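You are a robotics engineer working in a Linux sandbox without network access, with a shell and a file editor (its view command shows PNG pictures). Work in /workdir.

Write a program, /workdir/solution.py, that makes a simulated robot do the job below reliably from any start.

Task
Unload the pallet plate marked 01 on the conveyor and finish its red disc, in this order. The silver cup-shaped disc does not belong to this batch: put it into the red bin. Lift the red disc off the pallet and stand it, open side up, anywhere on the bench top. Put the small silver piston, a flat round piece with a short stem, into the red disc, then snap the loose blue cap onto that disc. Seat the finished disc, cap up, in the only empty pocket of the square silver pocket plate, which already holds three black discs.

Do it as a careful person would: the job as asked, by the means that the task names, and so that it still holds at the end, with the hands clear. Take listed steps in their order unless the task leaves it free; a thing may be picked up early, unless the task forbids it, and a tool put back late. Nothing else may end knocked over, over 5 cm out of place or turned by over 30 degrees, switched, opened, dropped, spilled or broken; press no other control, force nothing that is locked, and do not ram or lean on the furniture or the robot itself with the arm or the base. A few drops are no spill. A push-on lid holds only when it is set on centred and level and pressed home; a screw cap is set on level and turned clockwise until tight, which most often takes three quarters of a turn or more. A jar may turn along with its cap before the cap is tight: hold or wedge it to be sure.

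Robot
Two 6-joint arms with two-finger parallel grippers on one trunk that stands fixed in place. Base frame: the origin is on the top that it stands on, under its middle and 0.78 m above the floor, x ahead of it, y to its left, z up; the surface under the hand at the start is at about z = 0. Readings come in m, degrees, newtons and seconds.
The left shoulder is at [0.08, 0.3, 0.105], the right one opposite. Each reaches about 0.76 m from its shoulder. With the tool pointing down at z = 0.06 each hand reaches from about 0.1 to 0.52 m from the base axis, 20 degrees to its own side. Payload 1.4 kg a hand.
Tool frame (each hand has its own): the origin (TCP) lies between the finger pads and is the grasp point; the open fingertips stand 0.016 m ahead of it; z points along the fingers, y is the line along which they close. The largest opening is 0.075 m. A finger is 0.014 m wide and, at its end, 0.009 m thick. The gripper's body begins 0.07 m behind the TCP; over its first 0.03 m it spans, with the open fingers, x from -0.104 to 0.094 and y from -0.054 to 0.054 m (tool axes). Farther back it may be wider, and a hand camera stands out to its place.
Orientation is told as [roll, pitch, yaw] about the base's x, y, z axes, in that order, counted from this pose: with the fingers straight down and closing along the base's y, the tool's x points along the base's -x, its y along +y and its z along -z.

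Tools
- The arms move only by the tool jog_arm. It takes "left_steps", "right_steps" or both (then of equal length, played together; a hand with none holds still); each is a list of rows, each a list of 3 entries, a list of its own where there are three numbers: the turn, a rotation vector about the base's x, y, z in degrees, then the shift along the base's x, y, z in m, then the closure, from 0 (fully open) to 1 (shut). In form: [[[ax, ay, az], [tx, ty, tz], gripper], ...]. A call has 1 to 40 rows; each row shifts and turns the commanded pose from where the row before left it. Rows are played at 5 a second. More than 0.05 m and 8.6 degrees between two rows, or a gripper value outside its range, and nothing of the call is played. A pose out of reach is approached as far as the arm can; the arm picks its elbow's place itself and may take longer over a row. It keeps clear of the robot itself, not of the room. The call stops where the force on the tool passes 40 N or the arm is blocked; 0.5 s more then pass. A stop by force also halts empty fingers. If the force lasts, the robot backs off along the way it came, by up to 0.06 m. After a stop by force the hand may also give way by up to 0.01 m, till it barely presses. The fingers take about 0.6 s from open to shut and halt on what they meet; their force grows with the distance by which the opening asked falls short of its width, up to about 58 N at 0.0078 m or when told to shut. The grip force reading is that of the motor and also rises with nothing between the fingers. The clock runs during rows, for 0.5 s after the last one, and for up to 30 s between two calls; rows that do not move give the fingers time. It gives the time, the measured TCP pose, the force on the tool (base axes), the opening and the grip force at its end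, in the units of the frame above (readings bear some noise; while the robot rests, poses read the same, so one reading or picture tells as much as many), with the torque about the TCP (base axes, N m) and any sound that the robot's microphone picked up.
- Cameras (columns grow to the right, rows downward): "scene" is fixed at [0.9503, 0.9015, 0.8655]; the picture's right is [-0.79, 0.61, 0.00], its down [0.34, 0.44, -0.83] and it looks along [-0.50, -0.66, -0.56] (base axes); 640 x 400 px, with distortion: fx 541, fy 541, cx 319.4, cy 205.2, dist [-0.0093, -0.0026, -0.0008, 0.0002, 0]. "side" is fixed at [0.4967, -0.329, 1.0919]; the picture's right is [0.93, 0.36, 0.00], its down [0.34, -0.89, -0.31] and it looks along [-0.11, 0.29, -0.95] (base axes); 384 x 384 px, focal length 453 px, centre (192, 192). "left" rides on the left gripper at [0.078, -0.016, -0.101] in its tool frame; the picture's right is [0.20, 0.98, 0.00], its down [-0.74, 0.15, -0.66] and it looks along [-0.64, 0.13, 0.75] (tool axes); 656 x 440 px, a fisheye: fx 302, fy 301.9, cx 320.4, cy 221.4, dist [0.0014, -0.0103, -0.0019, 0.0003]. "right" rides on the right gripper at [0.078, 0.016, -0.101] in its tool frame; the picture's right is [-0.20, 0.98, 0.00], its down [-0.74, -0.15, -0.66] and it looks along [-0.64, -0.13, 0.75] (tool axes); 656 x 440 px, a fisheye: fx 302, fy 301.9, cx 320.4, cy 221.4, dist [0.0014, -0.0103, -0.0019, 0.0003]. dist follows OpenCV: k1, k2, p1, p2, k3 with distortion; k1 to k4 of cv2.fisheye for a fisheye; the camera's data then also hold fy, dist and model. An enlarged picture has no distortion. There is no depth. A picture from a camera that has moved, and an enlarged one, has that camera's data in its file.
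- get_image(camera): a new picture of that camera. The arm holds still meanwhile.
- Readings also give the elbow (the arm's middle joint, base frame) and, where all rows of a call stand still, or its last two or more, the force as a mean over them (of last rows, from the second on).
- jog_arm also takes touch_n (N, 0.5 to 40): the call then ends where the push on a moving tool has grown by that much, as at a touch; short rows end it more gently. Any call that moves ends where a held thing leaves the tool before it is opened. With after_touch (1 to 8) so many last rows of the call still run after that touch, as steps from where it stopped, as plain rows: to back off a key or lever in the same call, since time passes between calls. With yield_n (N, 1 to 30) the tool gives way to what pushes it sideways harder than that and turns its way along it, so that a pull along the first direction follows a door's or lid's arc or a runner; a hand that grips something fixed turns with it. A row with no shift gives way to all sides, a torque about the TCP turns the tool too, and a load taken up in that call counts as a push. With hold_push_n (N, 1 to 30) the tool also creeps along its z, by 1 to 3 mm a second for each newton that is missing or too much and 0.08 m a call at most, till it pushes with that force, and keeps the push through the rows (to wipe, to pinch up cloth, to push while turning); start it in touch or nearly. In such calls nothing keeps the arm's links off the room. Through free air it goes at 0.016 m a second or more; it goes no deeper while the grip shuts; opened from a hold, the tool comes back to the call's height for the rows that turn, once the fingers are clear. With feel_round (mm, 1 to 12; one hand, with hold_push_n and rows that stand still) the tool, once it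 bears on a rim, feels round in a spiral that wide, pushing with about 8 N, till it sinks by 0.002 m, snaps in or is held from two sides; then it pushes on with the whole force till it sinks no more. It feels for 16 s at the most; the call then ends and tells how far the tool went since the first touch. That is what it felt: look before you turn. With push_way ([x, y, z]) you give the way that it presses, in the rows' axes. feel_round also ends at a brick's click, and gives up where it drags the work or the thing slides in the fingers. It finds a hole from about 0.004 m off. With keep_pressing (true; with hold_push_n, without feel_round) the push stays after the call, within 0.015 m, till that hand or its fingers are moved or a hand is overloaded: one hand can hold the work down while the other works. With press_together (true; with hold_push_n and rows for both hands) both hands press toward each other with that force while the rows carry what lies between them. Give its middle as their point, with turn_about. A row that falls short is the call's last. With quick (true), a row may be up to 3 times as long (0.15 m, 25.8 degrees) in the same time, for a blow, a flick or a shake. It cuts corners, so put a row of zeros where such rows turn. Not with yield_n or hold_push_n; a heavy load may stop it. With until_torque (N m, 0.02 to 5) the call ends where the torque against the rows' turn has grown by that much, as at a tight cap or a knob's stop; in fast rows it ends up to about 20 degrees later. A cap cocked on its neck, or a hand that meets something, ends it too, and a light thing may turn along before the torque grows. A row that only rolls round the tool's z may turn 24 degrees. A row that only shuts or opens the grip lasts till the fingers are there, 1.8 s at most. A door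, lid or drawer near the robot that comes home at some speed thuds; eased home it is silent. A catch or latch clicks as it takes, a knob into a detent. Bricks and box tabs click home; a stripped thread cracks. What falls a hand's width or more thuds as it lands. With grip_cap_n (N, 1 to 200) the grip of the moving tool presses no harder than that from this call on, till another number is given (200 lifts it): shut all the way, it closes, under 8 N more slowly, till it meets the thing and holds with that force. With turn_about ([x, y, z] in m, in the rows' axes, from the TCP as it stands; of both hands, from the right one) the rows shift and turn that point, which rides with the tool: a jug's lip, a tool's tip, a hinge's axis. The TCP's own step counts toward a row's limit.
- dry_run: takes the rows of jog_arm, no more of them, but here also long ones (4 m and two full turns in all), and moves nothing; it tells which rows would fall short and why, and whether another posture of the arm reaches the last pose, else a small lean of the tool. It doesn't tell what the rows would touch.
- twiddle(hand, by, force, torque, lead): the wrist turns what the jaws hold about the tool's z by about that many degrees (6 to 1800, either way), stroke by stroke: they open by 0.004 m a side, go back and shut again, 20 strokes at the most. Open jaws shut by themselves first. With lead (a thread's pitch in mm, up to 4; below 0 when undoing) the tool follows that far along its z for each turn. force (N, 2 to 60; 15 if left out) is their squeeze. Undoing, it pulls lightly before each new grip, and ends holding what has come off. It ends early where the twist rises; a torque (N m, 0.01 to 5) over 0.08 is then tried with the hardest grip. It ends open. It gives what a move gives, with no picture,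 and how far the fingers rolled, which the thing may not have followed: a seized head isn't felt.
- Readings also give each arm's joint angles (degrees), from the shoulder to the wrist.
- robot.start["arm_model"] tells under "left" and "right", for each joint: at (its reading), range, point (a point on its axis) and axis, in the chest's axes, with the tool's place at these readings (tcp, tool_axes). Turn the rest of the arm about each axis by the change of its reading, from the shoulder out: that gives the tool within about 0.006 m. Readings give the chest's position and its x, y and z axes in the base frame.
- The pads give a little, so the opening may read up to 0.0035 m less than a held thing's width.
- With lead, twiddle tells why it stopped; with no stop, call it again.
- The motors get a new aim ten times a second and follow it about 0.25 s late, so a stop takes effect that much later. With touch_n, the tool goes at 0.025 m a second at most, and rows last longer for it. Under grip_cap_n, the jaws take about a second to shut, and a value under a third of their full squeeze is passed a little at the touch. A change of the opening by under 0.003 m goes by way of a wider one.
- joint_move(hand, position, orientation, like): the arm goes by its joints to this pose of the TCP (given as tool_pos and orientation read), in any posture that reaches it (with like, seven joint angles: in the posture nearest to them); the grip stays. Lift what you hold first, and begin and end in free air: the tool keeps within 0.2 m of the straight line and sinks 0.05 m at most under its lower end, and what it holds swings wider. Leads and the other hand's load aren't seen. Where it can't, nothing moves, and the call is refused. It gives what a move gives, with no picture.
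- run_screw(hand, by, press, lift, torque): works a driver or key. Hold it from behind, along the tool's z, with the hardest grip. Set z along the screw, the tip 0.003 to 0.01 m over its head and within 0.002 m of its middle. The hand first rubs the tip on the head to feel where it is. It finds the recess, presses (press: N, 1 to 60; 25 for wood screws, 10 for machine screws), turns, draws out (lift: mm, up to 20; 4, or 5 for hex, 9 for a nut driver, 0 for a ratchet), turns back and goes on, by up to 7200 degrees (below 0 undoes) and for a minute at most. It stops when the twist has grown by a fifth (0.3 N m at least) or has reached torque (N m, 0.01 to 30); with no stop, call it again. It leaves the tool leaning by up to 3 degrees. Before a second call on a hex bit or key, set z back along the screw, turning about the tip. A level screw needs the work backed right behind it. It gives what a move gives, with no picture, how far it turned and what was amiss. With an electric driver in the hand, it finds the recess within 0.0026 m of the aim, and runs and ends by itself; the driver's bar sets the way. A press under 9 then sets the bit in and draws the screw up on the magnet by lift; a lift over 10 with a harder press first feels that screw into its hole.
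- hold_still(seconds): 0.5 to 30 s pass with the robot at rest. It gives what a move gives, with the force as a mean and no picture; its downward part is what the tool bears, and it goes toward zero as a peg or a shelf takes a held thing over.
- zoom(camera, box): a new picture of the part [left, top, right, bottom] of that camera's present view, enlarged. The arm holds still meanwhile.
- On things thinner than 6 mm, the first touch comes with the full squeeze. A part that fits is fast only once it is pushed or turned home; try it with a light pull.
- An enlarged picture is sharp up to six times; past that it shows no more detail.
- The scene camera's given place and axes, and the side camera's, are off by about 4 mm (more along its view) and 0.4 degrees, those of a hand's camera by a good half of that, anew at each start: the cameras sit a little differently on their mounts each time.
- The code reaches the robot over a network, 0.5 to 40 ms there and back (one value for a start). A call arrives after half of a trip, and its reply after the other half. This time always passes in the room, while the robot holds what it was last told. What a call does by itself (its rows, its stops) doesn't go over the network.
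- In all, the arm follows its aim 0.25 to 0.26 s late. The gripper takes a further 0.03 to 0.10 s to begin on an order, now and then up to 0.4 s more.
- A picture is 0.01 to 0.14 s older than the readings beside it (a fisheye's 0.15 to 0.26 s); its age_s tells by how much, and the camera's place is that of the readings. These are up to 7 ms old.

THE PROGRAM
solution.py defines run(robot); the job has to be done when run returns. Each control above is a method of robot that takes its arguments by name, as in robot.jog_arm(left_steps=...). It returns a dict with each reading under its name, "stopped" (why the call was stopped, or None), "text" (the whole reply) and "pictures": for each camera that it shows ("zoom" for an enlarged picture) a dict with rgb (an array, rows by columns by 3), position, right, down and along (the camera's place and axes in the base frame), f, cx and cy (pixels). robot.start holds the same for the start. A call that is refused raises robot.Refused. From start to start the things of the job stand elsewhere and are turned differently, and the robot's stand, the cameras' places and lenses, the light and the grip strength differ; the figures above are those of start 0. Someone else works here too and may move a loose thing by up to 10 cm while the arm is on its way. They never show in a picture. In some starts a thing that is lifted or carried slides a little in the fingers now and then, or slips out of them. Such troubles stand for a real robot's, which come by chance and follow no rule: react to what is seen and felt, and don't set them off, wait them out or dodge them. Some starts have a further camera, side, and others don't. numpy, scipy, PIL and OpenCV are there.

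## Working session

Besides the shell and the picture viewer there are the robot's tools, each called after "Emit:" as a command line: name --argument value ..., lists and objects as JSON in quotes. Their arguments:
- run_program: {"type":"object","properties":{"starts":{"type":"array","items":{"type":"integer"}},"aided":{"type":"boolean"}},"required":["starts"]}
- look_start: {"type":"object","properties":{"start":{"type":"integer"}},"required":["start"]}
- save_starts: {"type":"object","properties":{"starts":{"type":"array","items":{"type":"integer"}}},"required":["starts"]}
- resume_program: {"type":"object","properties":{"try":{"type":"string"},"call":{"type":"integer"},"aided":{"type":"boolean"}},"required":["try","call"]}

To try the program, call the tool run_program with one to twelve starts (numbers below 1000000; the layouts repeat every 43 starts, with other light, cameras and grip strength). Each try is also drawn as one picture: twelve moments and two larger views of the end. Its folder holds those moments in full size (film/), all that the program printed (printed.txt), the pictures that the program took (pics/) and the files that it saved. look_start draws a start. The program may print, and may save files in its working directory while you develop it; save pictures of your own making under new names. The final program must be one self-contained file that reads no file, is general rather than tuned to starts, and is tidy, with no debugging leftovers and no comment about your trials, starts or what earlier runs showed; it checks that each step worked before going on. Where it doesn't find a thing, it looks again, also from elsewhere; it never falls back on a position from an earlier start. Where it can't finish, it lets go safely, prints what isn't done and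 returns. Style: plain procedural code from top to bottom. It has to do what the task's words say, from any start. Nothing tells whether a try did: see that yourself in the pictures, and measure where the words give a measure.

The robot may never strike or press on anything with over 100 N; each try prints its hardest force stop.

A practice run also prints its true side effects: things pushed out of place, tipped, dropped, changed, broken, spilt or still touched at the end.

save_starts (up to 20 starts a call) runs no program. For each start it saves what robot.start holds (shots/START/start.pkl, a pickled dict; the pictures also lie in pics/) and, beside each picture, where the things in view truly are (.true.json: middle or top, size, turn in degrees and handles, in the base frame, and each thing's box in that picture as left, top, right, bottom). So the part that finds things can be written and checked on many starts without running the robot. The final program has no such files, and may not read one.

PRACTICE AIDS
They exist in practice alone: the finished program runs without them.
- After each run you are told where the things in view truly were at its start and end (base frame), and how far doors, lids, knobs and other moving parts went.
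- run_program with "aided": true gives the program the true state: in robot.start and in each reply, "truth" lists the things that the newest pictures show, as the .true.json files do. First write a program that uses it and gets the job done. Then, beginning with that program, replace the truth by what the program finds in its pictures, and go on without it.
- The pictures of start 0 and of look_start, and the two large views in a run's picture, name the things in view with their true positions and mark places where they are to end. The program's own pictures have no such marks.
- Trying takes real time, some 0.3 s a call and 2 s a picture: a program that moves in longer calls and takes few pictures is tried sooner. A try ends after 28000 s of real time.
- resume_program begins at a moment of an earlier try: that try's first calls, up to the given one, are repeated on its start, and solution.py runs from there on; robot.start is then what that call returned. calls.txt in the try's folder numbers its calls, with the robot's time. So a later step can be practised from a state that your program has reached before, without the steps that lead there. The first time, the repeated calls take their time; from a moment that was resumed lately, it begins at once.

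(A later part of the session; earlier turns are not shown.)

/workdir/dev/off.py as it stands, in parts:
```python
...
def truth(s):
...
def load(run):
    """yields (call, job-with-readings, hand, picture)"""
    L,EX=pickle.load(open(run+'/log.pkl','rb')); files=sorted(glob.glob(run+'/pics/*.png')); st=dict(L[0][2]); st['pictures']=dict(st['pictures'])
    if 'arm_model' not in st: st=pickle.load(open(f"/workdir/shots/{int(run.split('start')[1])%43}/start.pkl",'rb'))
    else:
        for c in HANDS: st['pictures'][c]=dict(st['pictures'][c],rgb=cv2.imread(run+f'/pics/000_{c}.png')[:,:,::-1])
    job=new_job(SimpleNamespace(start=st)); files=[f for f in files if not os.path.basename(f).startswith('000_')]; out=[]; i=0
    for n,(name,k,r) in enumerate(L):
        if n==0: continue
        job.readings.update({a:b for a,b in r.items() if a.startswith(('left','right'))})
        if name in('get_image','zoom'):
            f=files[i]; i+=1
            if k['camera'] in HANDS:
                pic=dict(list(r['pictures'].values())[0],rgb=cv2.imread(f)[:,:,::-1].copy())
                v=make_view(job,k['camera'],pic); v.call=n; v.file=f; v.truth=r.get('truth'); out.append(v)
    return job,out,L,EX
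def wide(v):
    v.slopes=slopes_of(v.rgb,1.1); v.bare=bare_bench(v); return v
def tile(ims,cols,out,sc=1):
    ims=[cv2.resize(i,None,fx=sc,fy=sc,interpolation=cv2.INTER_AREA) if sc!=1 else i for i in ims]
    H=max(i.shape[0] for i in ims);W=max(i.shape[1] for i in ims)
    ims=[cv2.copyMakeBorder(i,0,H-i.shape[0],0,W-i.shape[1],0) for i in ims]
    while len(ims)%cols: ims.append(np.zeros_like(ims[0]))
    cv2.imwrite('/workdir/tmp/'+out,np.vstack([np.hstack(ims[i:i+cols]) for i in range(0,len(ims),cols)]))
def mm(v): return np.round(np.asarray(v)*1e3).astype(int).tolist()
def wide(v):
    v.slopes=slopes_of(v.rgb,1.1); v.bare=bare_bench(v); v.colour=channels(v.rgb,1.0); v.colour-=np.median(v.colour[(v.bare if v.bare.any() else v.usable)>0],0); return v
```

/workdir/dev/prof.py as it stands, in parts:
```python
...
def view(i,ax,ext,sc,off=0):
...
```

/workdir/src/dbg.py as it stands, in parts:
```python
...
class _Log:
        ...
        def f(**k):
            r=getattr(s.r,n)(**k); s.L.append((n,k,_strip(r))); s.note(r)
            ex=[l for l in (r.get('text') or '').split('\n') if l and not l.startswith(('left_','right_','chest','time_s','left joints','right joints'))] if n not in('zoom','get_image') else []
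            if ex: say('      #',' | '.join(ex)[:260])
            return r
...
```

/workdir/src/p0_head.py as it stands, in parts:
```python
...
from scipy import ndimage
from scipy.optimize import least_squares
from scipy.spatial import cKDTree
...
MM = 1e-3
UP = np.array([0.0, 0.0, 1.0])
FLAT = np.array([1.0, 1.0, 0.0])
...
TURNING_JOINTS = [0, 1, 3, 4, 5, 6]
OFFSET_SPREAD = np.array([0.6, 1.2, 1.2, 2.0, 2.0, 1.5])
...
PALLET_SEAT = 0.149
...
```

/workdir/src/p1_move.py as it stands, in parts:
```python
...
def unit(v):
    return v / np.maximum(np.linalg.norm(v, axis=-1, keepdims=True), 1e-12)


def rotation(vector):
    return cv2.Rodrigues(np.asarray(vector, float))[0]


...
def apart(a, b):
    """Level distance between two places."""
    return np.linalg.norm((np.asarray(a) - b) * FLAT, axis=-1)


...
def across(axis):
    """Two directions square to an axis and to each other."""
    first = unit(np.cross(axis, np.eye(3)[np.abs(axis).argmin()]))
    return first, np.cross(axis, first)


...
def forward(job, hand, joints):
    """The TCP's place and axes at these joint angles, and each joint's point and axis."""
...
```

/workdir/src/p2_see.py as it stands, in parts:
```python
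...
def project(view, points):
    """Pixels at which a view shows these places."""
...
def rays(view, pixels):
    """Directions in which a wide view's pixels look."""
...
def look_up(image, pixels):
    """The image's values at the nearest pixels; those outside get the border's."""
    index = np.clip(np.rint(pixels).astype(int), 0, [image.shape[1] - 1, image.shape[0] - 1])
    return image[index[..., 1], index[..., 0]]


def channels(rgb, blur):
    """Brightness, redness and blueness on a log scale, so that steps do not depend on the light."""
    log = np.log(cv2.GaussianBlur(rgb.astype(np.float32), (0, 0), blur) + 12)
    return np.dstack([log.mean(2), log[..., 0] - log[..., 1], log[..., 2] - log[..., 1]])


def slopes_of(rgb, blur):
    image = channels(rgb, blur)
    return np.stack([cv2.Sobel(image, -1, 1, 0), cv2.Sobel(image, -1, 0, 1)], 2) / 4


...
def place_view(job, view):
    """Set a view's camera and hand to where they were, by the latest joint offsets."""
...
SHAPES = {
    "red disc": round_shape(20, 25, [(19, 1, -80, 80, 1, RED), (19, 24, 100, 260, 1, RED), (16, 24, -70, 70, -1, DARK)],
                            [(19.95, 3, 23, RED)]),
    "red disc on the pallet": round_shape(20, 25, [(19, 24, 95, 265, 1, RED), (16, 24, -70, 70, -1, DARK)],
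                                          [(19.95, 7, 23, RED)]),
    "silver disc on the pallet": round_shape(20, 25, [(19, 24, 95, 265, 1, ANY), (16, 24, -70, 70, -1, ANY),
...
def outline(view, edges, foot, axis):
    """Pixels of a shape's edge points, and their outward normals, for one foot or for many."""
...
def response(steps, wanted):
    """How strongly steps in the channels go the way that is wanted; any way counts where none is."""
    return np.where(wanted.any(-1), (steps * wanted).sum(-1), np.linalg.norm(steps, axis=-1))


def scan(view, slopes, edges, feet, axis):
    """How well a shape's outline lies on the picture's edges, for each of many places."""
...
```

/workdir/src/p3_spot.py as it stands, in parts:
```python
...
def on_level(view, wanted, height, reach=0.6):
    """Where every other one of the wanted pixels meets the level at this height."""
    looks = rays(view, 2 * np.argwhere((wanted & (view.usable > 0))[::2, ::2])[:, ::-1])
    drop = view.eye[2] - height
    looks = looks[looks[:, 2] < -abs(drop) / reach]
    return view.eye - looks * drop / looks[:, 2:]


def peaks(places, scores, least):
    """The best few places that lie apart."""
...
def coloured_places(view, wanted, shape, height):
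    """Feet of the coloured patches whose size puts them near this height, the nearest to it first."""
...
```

```bash
cd /workdir/src; cat >> p2_see.py <<'E'
def rough_foot(view, shape, guess, axis, reach, depth):
    """The place near guess at which the shape's outline best meets the picture's edges."""
    sight = guess + MM * shape.edges[0, 1] * axis - view.eye
    scale = pixels_per_mm(view, guess)
    step = max(0.7, reach / 20)
    offsets = np.arange(-reach, reach + step, step)
    offsets = np.array([(a, b) for a in offsets for b in offsets if np.hypot(a, b) <= reach]) @ across(unit(sight)) * MM
    feet = np.vstack([guess + (sight + offsets) * stretch - sight for stretch in np.arange(1 - depth, 1.001 + depth, 0.03)])
    slopes = slopes_of(view.rgb, max(0.9, 0.8 * step * scale)) * max(1, 0.9 * step * scale)
    return feet[scan(view, slopes, shape.edges[::2], feet, axis).argmax()]


def pixels_per_mm(view, place):
    spans = project(view, place + MM * np.array(across(unit(place - view.eye)))) - project(view, place)
    return np.sqrt(abs(np.linalg.det(spans)))


def locate(view, name, guess, axis=UP, reach=12, depth=0.06, give=4.0):
    """Fit a shape to an enlarged view, starting within reach (mm) of guess and about give degrees of axis.

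    It returns the foot, the axis, and as fit the share of the outline that lies on edges.
    """
    shape, scale = SHAPES[name], pixels_per_mm(view, guess)
    image, leans = channels(view.rgb, max(0.6, 0.12 * scale)), np.radians(across(axis))
    state = np.r_[rough_foot(view, shape, guess, axis, reach, depth) / MM, 0, 0]
    step = max(0.25, 0.05 * scale)
    width = max(2, round(0.2 * scale / step))

    def draw(state):
        return outline(view, shape.edges, state[:3] * MM, unit(axis + state[3:] @ leans))

    for span in (1.5, 1.0, 0.7, 0.5):
        pixels, normals = draw(state)
        count = int(max(span * scale, 1.5) / step) + width
        offsets = np.arange(-count, count + 1) * step
        lines = pixels[:, None] + offsets[:, None] * normals[:, None]
        profiles = np.mean([cv2.remap(image, (lines + aside * scale * normals[:, None, ::-1] * [1, -1]).astype(np.float32),
                                      None, cv2.INTER_LINEAR) for aside in (-0.3, 0, 0.3)], 0)
        steps = response(profiles[:, 2 * width:] - profiles[:, :-2 * width], shape.edges[:, None, 5:])
        best, strength, shown = steps.argmax(1), steps.max(1), look_up(view.usable, pixels) > 0
        good = shown & (best > 0) & (best < steps.shape[1] - 1) & (strength > 0.03)
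        if good.sum() < 12:
            return SimpleNamespace(foot=guess, axis=axis, fit=0.0)
        found = pixels + offsets[best + width, None] * normals
        weights = np.sqrt(strength[good] / (strength[good] + 0.05))
        solution = least_squares(
            lambda x: np.r_[((draw(x)[0] - found) * normals).sum(1)[good] * weights / scale, 0.3 * x[3:] / give],
            state, loss="soft_l1" if span > 1.2 else "cauchy", f_scale=span / 3, x_scale=[1, 1, 1, give, give], max_nfev=15)
        state = solution.x
    close = np.abs(solution.fun[:-2] / weights) < max(0.3, 0.6 / scale)
    return SimpleNamespace(foot=state[:3] * MM, axis=unit(axis + state[3:] @ leans),
                           fit=close.sum() / max(shown.sum(), 0.6 * len(shown)))


def calibrate(job, view, sighting, height, axis_noise):
    """Refine the arm's joint offsets by a thing known to stand upright at this height, and move the sighting along."""
    hand = view.hand
    seen_foot, seen_axis = (sighting.foot - view.eye) @ view.axes, sighting.axis @ view.axes
    points, hinges = forward(job, hand, view.joints + job.offset[hand])[2:]
    slopes = np.radians(np.vstack([np.cross(hinges, UP).T[:2], np.cross(hinges, sighting.foot - points).T[2:]]))
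    doubt = job.doubt[hand] + np.diag((0.15 * OFFSET_SPREAD) ** 2)
    noise = np.diag([np.radians(axis_noise), np.radians(axis_noise), 0.006 * np.linalg.norm(seen_foot)]) ** 2
    gain = doubt @ slopes.T @ np.linalg.inv(slopes @ doubt @ slopes.T + noise)
    job.offset[hand][TURNING_JOINTS] -= gain @ np.r_[sighting.axis[:2], sighting.foot[2] - height]
    job.doubt[hand] = doubt - gain @ slopes @ doubt
    for earlier in job.views + [view]:
        place_view(job, earlier)
    sighting.foot, sighting.axis = view.eye + view.axes @ seen_foot, view.axes @ seen_axis


E
cat >> p3_spot.py <<'E'


def red_places(view, height):
    crimson = (view.colour[..., 1] > 0.5) & (view.colour[..., 2] > 0.03)
    return coloured_places(view, crimson, SHAPES["red disc"], height)


def blue_places(view, height):
    return coloured_places(view, view.colour[..., 2] - view.colour[..., 1] > 0.3, SHAPES["cap"], height)


def silver_places(view):
    """Feet of grey cups that stand beside the red disc on its pallet."""
    found = []
    for red in red_places(view, PALLET_SEAT):
        middles = on_level(view, np.abs(view.colour[..., 1]) < 0.25, red[2] + 0.012)
        feet = middles[np.abs(apart(middles, red) - 0.11) < 0.065] - 0.012 * UP
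        feet = np.vstack([view.eye + (feet - view.eye) * stretch for stretch in (0.94, 1, 1.06)])
        found += peaks(feet, scan(view, view.slopes, SHAPES["silver disc on the pallet"].edges[::2], feet, UP), 0.3)
    return found


def bin_places(view):
    """The red bin's middle and yaw, and how well its silhouette covers the brick-red patch, the best first."""
    brick = (view.colour[..., 1] > 0.3) & (np.abs(view.colour[..., 2] + 0.14) < 0.17) & (view.usable > 0)
    count, patches, stats, middles = cv2.connectedComponentsWithStats(
        cv2.morphologyEx(brick.astype(np.uint8), cv2.MORPH_CLOSE, np.ones((5, 5))))
    corners = np.array([[x, y, z] for x in (-0.5, 0.5) for y in np.linspace(-0.5, 0.5, 3) for z in (0, 1)]) * BIN_SIZE
    usable, found = view.usable[::2, ::2] > 0, []
    for label in np.flatnonzero(stats[1:, cv2.CC_STAT_AREA] > 900) + 1:
        look, patch = rays(view, middles[label]), patches[::2, ::2] == label
        if look[2] > -0.3:
            continue

        def misfit(state):
            hull = project(view, state * FLAT + corners @ rotation(UP * state[2] * 10).T) / 2
            cover = np.zeros(patch.shape, np.uint8)
            cv2.fillConvexPoly(cover, cv2.convexHull(np.clip(8 * hull, -9999, 9999).astype(np.int32)), 1, shift=3)
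            cover = (cover > 0) & usable
            return -(cover & patch).sum() / (cover | patch).sum()

        start = (view.eye - look * (view.eye[2] - 0.025) / look[2]) * FLAT
        starts = [start + UP * yaw / 10 for yaw in np.arange(4) * np.pi / 4]
        best = min((minimize(misfit, state, method="Nelder-Mead", options=dict(
            initial_simplex=state + 0.025 * np.eye(4)[:, 1:], xatol=1e-3, fatol=5e-3)) for state in starts), key=lambda fit: fit.fun)
        if best.fun < -0.6:
            found.append(SimpleNamespace(foot=best.x * FLAT, yaw=np.degrees(best.x[2] * 10), fit=-best.fun))
    return sorted(found, key=lambda sighting: -sighting.fit)
E
sed -i 's/from scipy.optimize import least_squares/from scipy.optimize import least_squares, minimize/; /cKDTree/d' p0_head.py
cat >> p0_head.py <<'E'
BIN_SIZE = np.array([0.15, 0.10, 0.05])
E
cd ..; cat > tmp/t.py <<'E'
exec(open('dev/off.py').read())
S=[]
def keep(tag,score): S.append(score)
for s in (3,27,36,9,20,38):
    job,V,L,EX=load(f'runs/015_start{s}'); T=truth(s); o=[];o2=[]
    for v in V:
        wide(v); t=time.time()
        for b in bin_places(v): o.append(f"{v.hand[0]}{mm(b.foot-T['bin'])[:2]} {(b.yaw-T['binyaw']+90)%180-90:.0f} {b.fit:.2f} ({time.time()-t:.1f})")
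        S.clear()
        o2.append(' '.join(f"{mm(p-T['silver'])}{S[i]*100:.0f}" for i,p in enumerate(silver_places(v))))
    print(s,' | '.join(o)); print('   ',' | '.join(o2))
job,V,L,EX=load('runs/007_start28'); T=truth(28); ims=[]
for v in V[:14]:
    if v.fisheye is None:
        for name,k in (('silver disc on the pallet','silver'),('red disc on the pallet','red')):
            tr=[t for t in v.truth if t['name']=='disc' and apart(np.array(t['centre']),T[k])<.005]
            if not tr or not look_up(v.usable,project(v,T[k])): continue
            t=time.time(); f=locate(v,name,T[k],reach=25,depth=.09)
            print(v.call,name,mm(f.foot-T[k]),np.degrees(f.axis[:2]).round(1),round(f.fit,2),round(time.time()-t,1))
            im=v.rgb[:,:,::-1].copy()
            for u in outline(v,SHAPES[name].edges,f.foot,f.axis)[0]: cv2.circle(im,tuple(np.rint(u).astype(int)),2,(0,255,0),-1)
            ims.append(im)
tile(ims,4,'a.png',.55)
E
python tmp/t.py
```

```text
3 r[7, -32] -89 0.90 (0.1) | r[5, -1] 88 0.94 (0.1) | r[11, -1] -2 0.83 (0.1) | r[-46, -13] 89 0.92 (0.1)
     | [5, -11, 14]42 [28, 39, 14]41 [-21, 46, 21]41 | [58, 219, -29]42 [119, 212, -49]41 [37, 105, -49]40 |  |  |  | [154, 92, -2]45 [-57, 150, 13]44 [97, 49, 5]44
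27 r[-7, 11] 0 0.82 (0.1) | r[4, 9] -1 0.86 (0.1)
     | [182, 188, -8]44 [176, 134, -8]43 [119, 287, -8]43 |  |  |  |  | [-5, 263, -29]44 [16, 203, -39]43 [-34, 197, -20]42
36 l[23, -6] -8 0.80 (0.1) | r[0, -14] -2 0.79 (0.1) | r[-31, 10] 89 0.83 (0.1) | r[-10, -26] -4 0.76 (0.1)
     |  | [-71, 232, 35]46 [62, 260, 41]45 [-106, 252, 41]44 |  | [18, 249, -20]47 [136, 243, -29]43 [92, 252, -10]41 |  | [-100, 36, -18]40 [8, 17, -9]39 [36, 64, -18]39
9 l[-26, 0] -4 0.92 (0.1) | l[-14, 8] -4 0.81 (0.1) | r[-6, 7] 1 0.99 (0.1) | r[-6, 7] 1 0.98 (0.1)
     |  | [-12, -10, -9]46 [6, 163, -27]46 [-9, 234, -18]44 |  | [51, 173, -13]46 [-90, 188, -5]43 [-48, 170, -22]42 | [-17, 213, -2]40 [-54, 157, 6]39 [-86, 120, 13]39 | 
20 l[-54, 0] 88 0.79 (0.1) | r[-20, -2] 1 0.97 (0.1) | l[-11, 15] -1 0.85 (0.1) | r[-12, -2] 2 0.95 (0.1) | r[-9, 6] 3 0.92 (0.1)
     |  | [-124, 107, -7]43 [2, 39, -16]43 [44, 263, -25]42 |  | [72, 240, -8]43 [148, 80, -26]43 [30, 241, -8]43 |  | 
38 l[-12, 8] 3 0.80 (0.1) | r[-5, 1] 4 0.91 (0.1) | l[10, -16] -3 0.88 (0.1) | r[10, 11] 2 0.94 (0.1) | r[13, 26] 2 0.95 (0.1)
     |  | [-1, 210, 0]45 [95, 196, -17]44 [-86, 209, 0]44 |  |  |  | Traceback (most recent call last):
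  File "/workdir/tmp/t.py", line 12, in <module>
    job,V,L,EX=load('runs/007_start28'); T=truth(28); ims=[]
               ~~~~^^^^^^^^^^^^^^^^^^^^
  File "<string>", line 18, in load
ValueError: too many values to unpack (expected 2)
```

View /workdir/tmp/a.png

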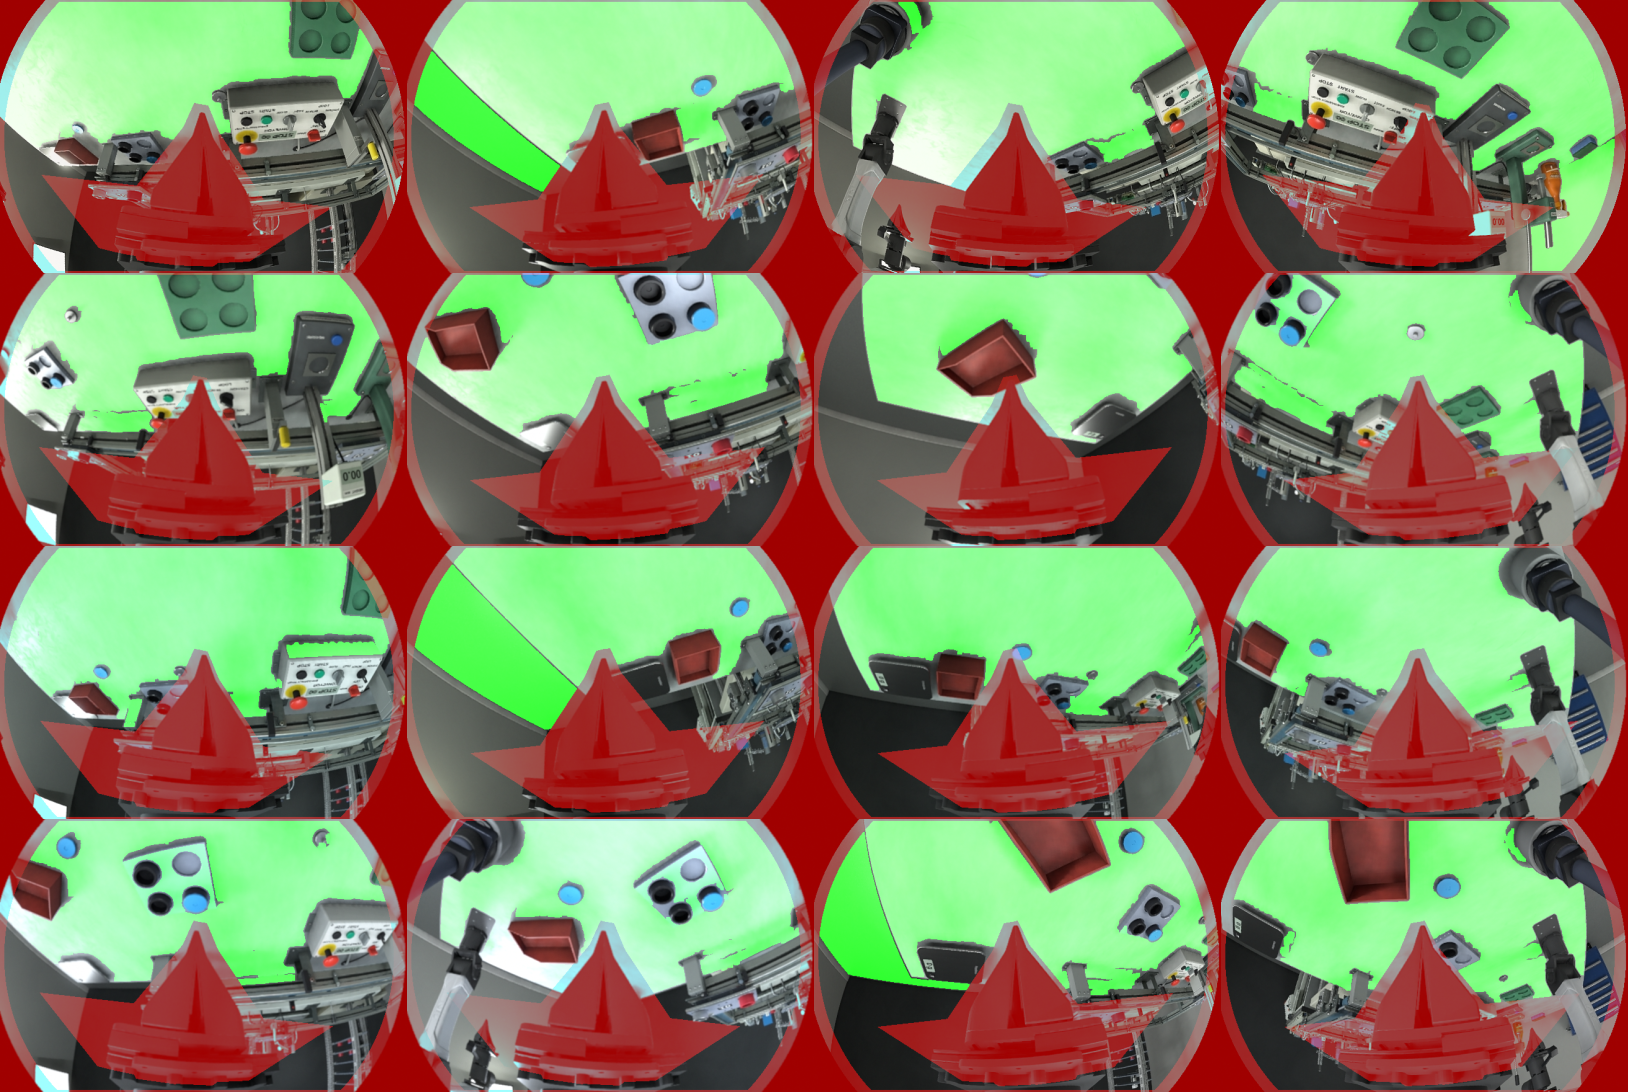

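```bash
cd /workdir; sed -i "s/    L,EX=pickle.load(open(run+'\/log.pkl','rb')); files/    L=pickle.load(open(run+'\/log.pkl','rb')); L,EX=L if isinstance(L,tuple) else (L,[]); files/" dev/off.py; cat > tmp/t.py <<'E'
exec(open('dev/off.py').read())
job,V,L,EX=load('runs/007_start28'); T=truth(28); ims=[]
for v in V[:14]:
    if v.fisheye is None:
        for name,k in (('silver disc on the pallet','silver'),('red disc on the pallet','red')):
            tr=[t for t in v.truth if t['name']=='disc' and apart(np.array(t['centre']),T[k])<.005]
            if not tr or not look_up(v.usable,project(v,T[k])): continue
            t=time.time(); f=locate(v,name,T[k],reach=35,depth=.09)
            print(v.call,name,mm(f.foot-T[k]),np.degrees(f.axis[:2]).round(1),round(f.fit,2),round(time.time()-t,1))
            im=v.rgb[:,:,::-1].copy()
            for u in outline(v,SHAPES[name].edges,f.foot,f.axis)[0]: cv2.circle(im,tuple(np.rint(u).astype(int)),2,(0,255,0),-1)
            ims.append(im)
ims.append(cv2.imread('runs/015_start27/pics/008_right.png')); ims.append(cv2.resize(cv2.imread('shots/3/pics/000_scene.png')[250:370,130:270],None,fx=4.5,fy=4.5,interpolation=cv2.INTER_CUBIC))
tile(ims,4,'a.png',.55)
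E
python tmp/t.py
```

```text
8 silver disc on the pallet [7, 11, 33] [-0.3 -1.5] 0.66 0.7
8 red disc on the pallet [-6, 8, 21] [-1.7 -3.1] 0.56 0.4
11 silver disc on the pallet [-5, 3, 12] [1.7 0.2] 0.57 0.6
14 silver disc on the pallet [-8, 12, 12] [2.4 0.2] 0.65 0.6
33 red disc on the pallet [3, 3, -3] [1.2 0.2] 0.97 0.4
36 red disc on the pallet [1, 2, -2] [1.1 0.2] 0.94 0.4
39 red disc on the pallet [-22, 15, 4] [ 3.6 -0.2] 0.44 0.5
41 red disc on the pallet [9, 1, 22] [ 1.  -2.1] 0.59 0.5
```

View /workdir/tmp/a.png

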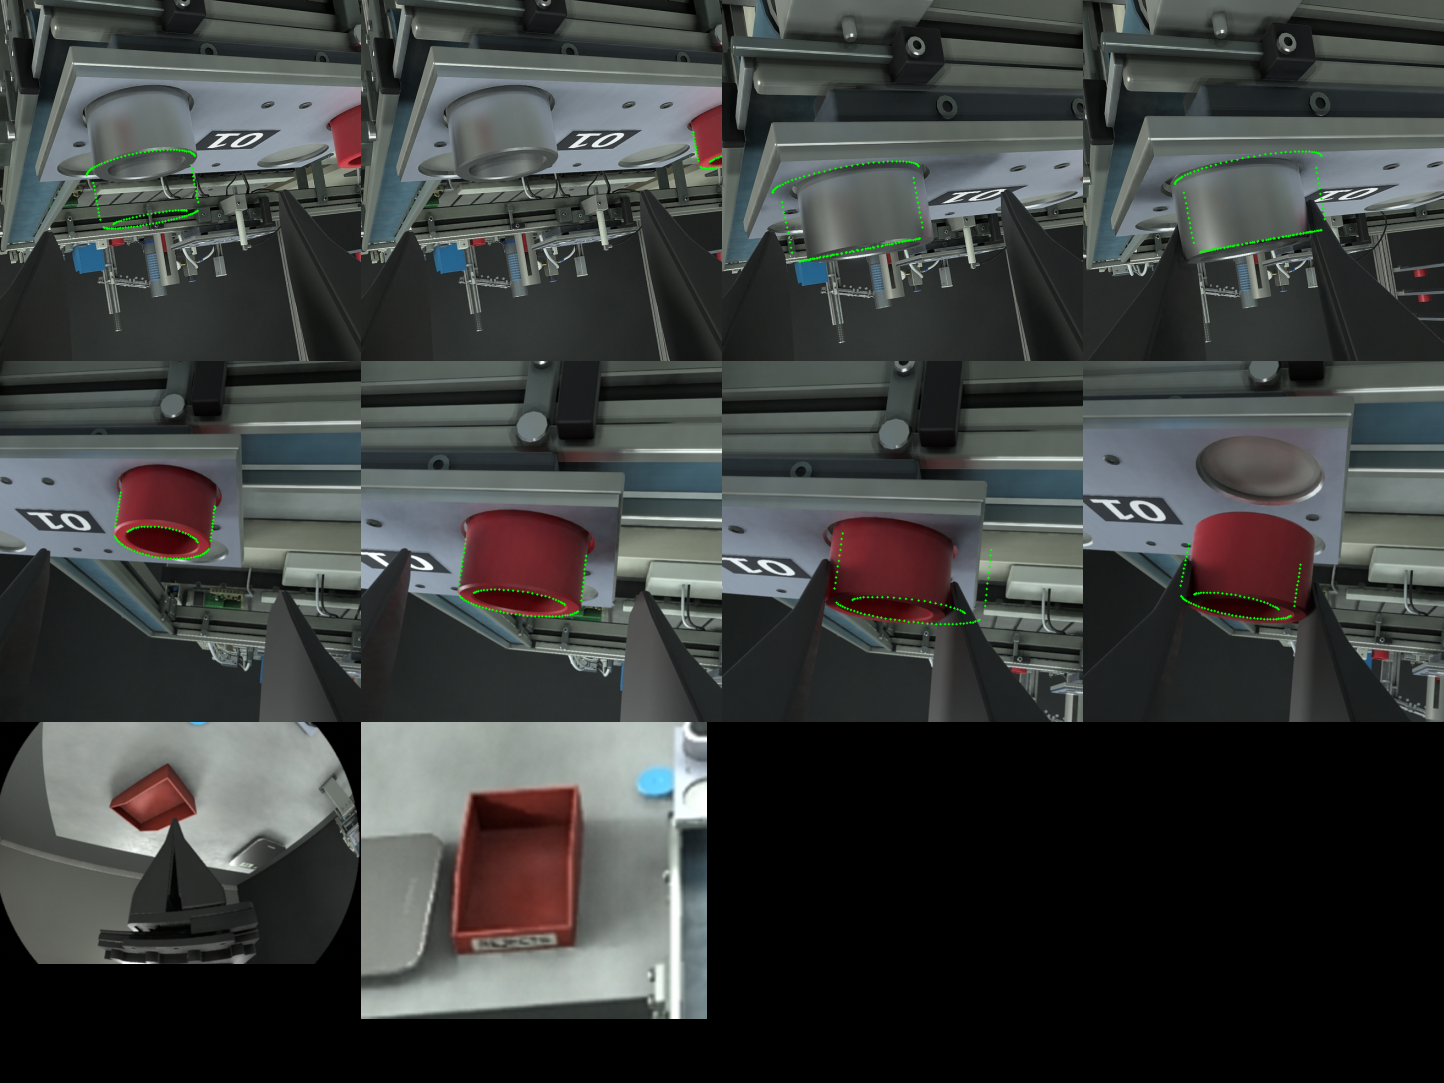

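```bash
cd /workdir/src; python - <<'E'
s=open('p3_spot.py').read()
a=s.index('def silver_places'); b=s.index('def bin_places')
s=s[:a]+s[b:]
s=s.replace('''    corners = np.array([[x, y, z] for x in (-0.5, 0.5) for y in np.linspace(-0.5, 0.5, 3) for z in (0, 1)]) * BIN_SIZE
''','''    corners = np.array([[x, y, z] for x, z in BIN_PROFILE for y in (-BIN_HALF_WIDTH, 0, BIN_HALF_WIDTH)])
''').replace("np.arange(4) * np.pi / 4]","np.arange(6) * np.pi / 3]")
open('p3_spot.py','w').write(s)
s=open('p0_head.py').read()
s=s.replace("BIN_SIZE = np.array([0.15, 0.10, 0.05])\n","BIN_PROFILE, BIN_HALF_WIDTH = [(-0.075, 0), (-0.075, 0.05), (0.045, 0.05), (0.075, 0.025), (0.075, 0)], 0.05\n")
open('p0_head.py','w').write(s)
E
cd ..; cat > tmp/t.py <<'E'
exec(open('dev/off.py').read())
D=[]
for s in (3,27,36,9,20,38):
    job,V,L,EX=load(f'runs/015_start{s}'); T=truth(s)
    D.append((s,T,[wide(v) for v in V]))
for prof in ((.045,.025),(.03,.025),(.045,.03),(.055,.025),(.0,.025),(-.075,.025)):
    BIN_PROFILE=[(-0.075, 0), (-0.075, 0.05), (prof[0], 0.05), (0.075, prof[1]), (0.075, 0)]; F=[];Y=[];E=[]
    for s,T,V in D:
        for v in V:
            for b in bin_places(v): F.append(b.fit); Y.append(int((b.yaw-T['binyaw']+180)%360-180)); E.append(int(apart(b.foot,T['bin'])*1e3))
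    print(prof,np.mean(F).round(3),Y,E)
E
python tmp/t.py
```

```text
(0.045, 0.025) 0.895 [5, -3, 87, -2, -91, 0, 48, 0, -5, -2, 0, -3, -3, -1, 1, 1, 0, 1, -1, 1, 0, -177, 3, -5, 3, 1] [31, 30, 5, 11, 46, 13, 74, 10, 27, 14, 16, 25, 24, 14, 8, 9, 28, 11, 21, 12, 16, 6, 4, 18, 16, 29]
(0.03, 0.025) 0.912 [-13, 0, 0, -2, -90, 0, 53, -1, -1, -1, -3, -7, -2, -1, 1, 1, 0, 1, -2, 1, 0, -177, 2, -5, 3, 1] [21, 31, 34, 10, 48, 13, 82, 10, 24, 14, 20, 28, 23, 17, 7, 9, 24, 11, 19, 13, 16, 5, 3, 13, 16, 28]
(0.045, 0.03) 0.891 [3, -3, 88, -2, 88, 0, 51, 0, -3, -1, 0, -3, -4, -2, 1, 1, 0, 1, -1, 1, 0, -177, 2, -4, 2, 1] [26, 30, 4, 10, 46, 13, 85, 9, 25, 14, 16, 25, 25, 14, 8, 9, 32, 11, 21, 9, 14, 6, 4, 15, 16, 28]
(0.055, 0.025) 0.88 [7, -3, 87, -2, 86, 0, 55, -1, -2, 0, 88, -6, -3, -3, -178, -178, 2, 1, -2, 0, 0, -177, 1, -4, 2, 2] [19, 29, 5, 10, 46, 14, 86, 10, 23, 13, 31, 28, 24, 14, 21, 23, 37, 10, 18, 12, 15, 15, 3, 16, 15, 28]
(0.0, 0.025) 0.922 [-5, -2, -2, -2, -2, 1, 52, -1, -3, 0, 0, -4, -3, -1, 1, 1, 0, 1, -5, 1, 1, -179, 1, -1, 3, 1] [21, 30, 35, 10, 25, 13, 86, 9, 28, 13, 15, 27, 24, 16, 7, 8, 32, 10, 20, 12, 17, 7, 3, 19, 16, 29]
(-0.075, 0.025) 0.92 [0, -4, -1, -2, -89, 0, 56, 0, -4, -1, -1, -4, -2, -2, 2, 2, 0, 0, -2, 0, 1, -178, 4, 0, 3, 2] [18, 31, 36, 9, 44, 12, 88, 8, 27, 13, 19, 27, 23, 16, 7, 7, 24, 8, 18, 13, 17, 7, 2, 20, 16, 29]
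```

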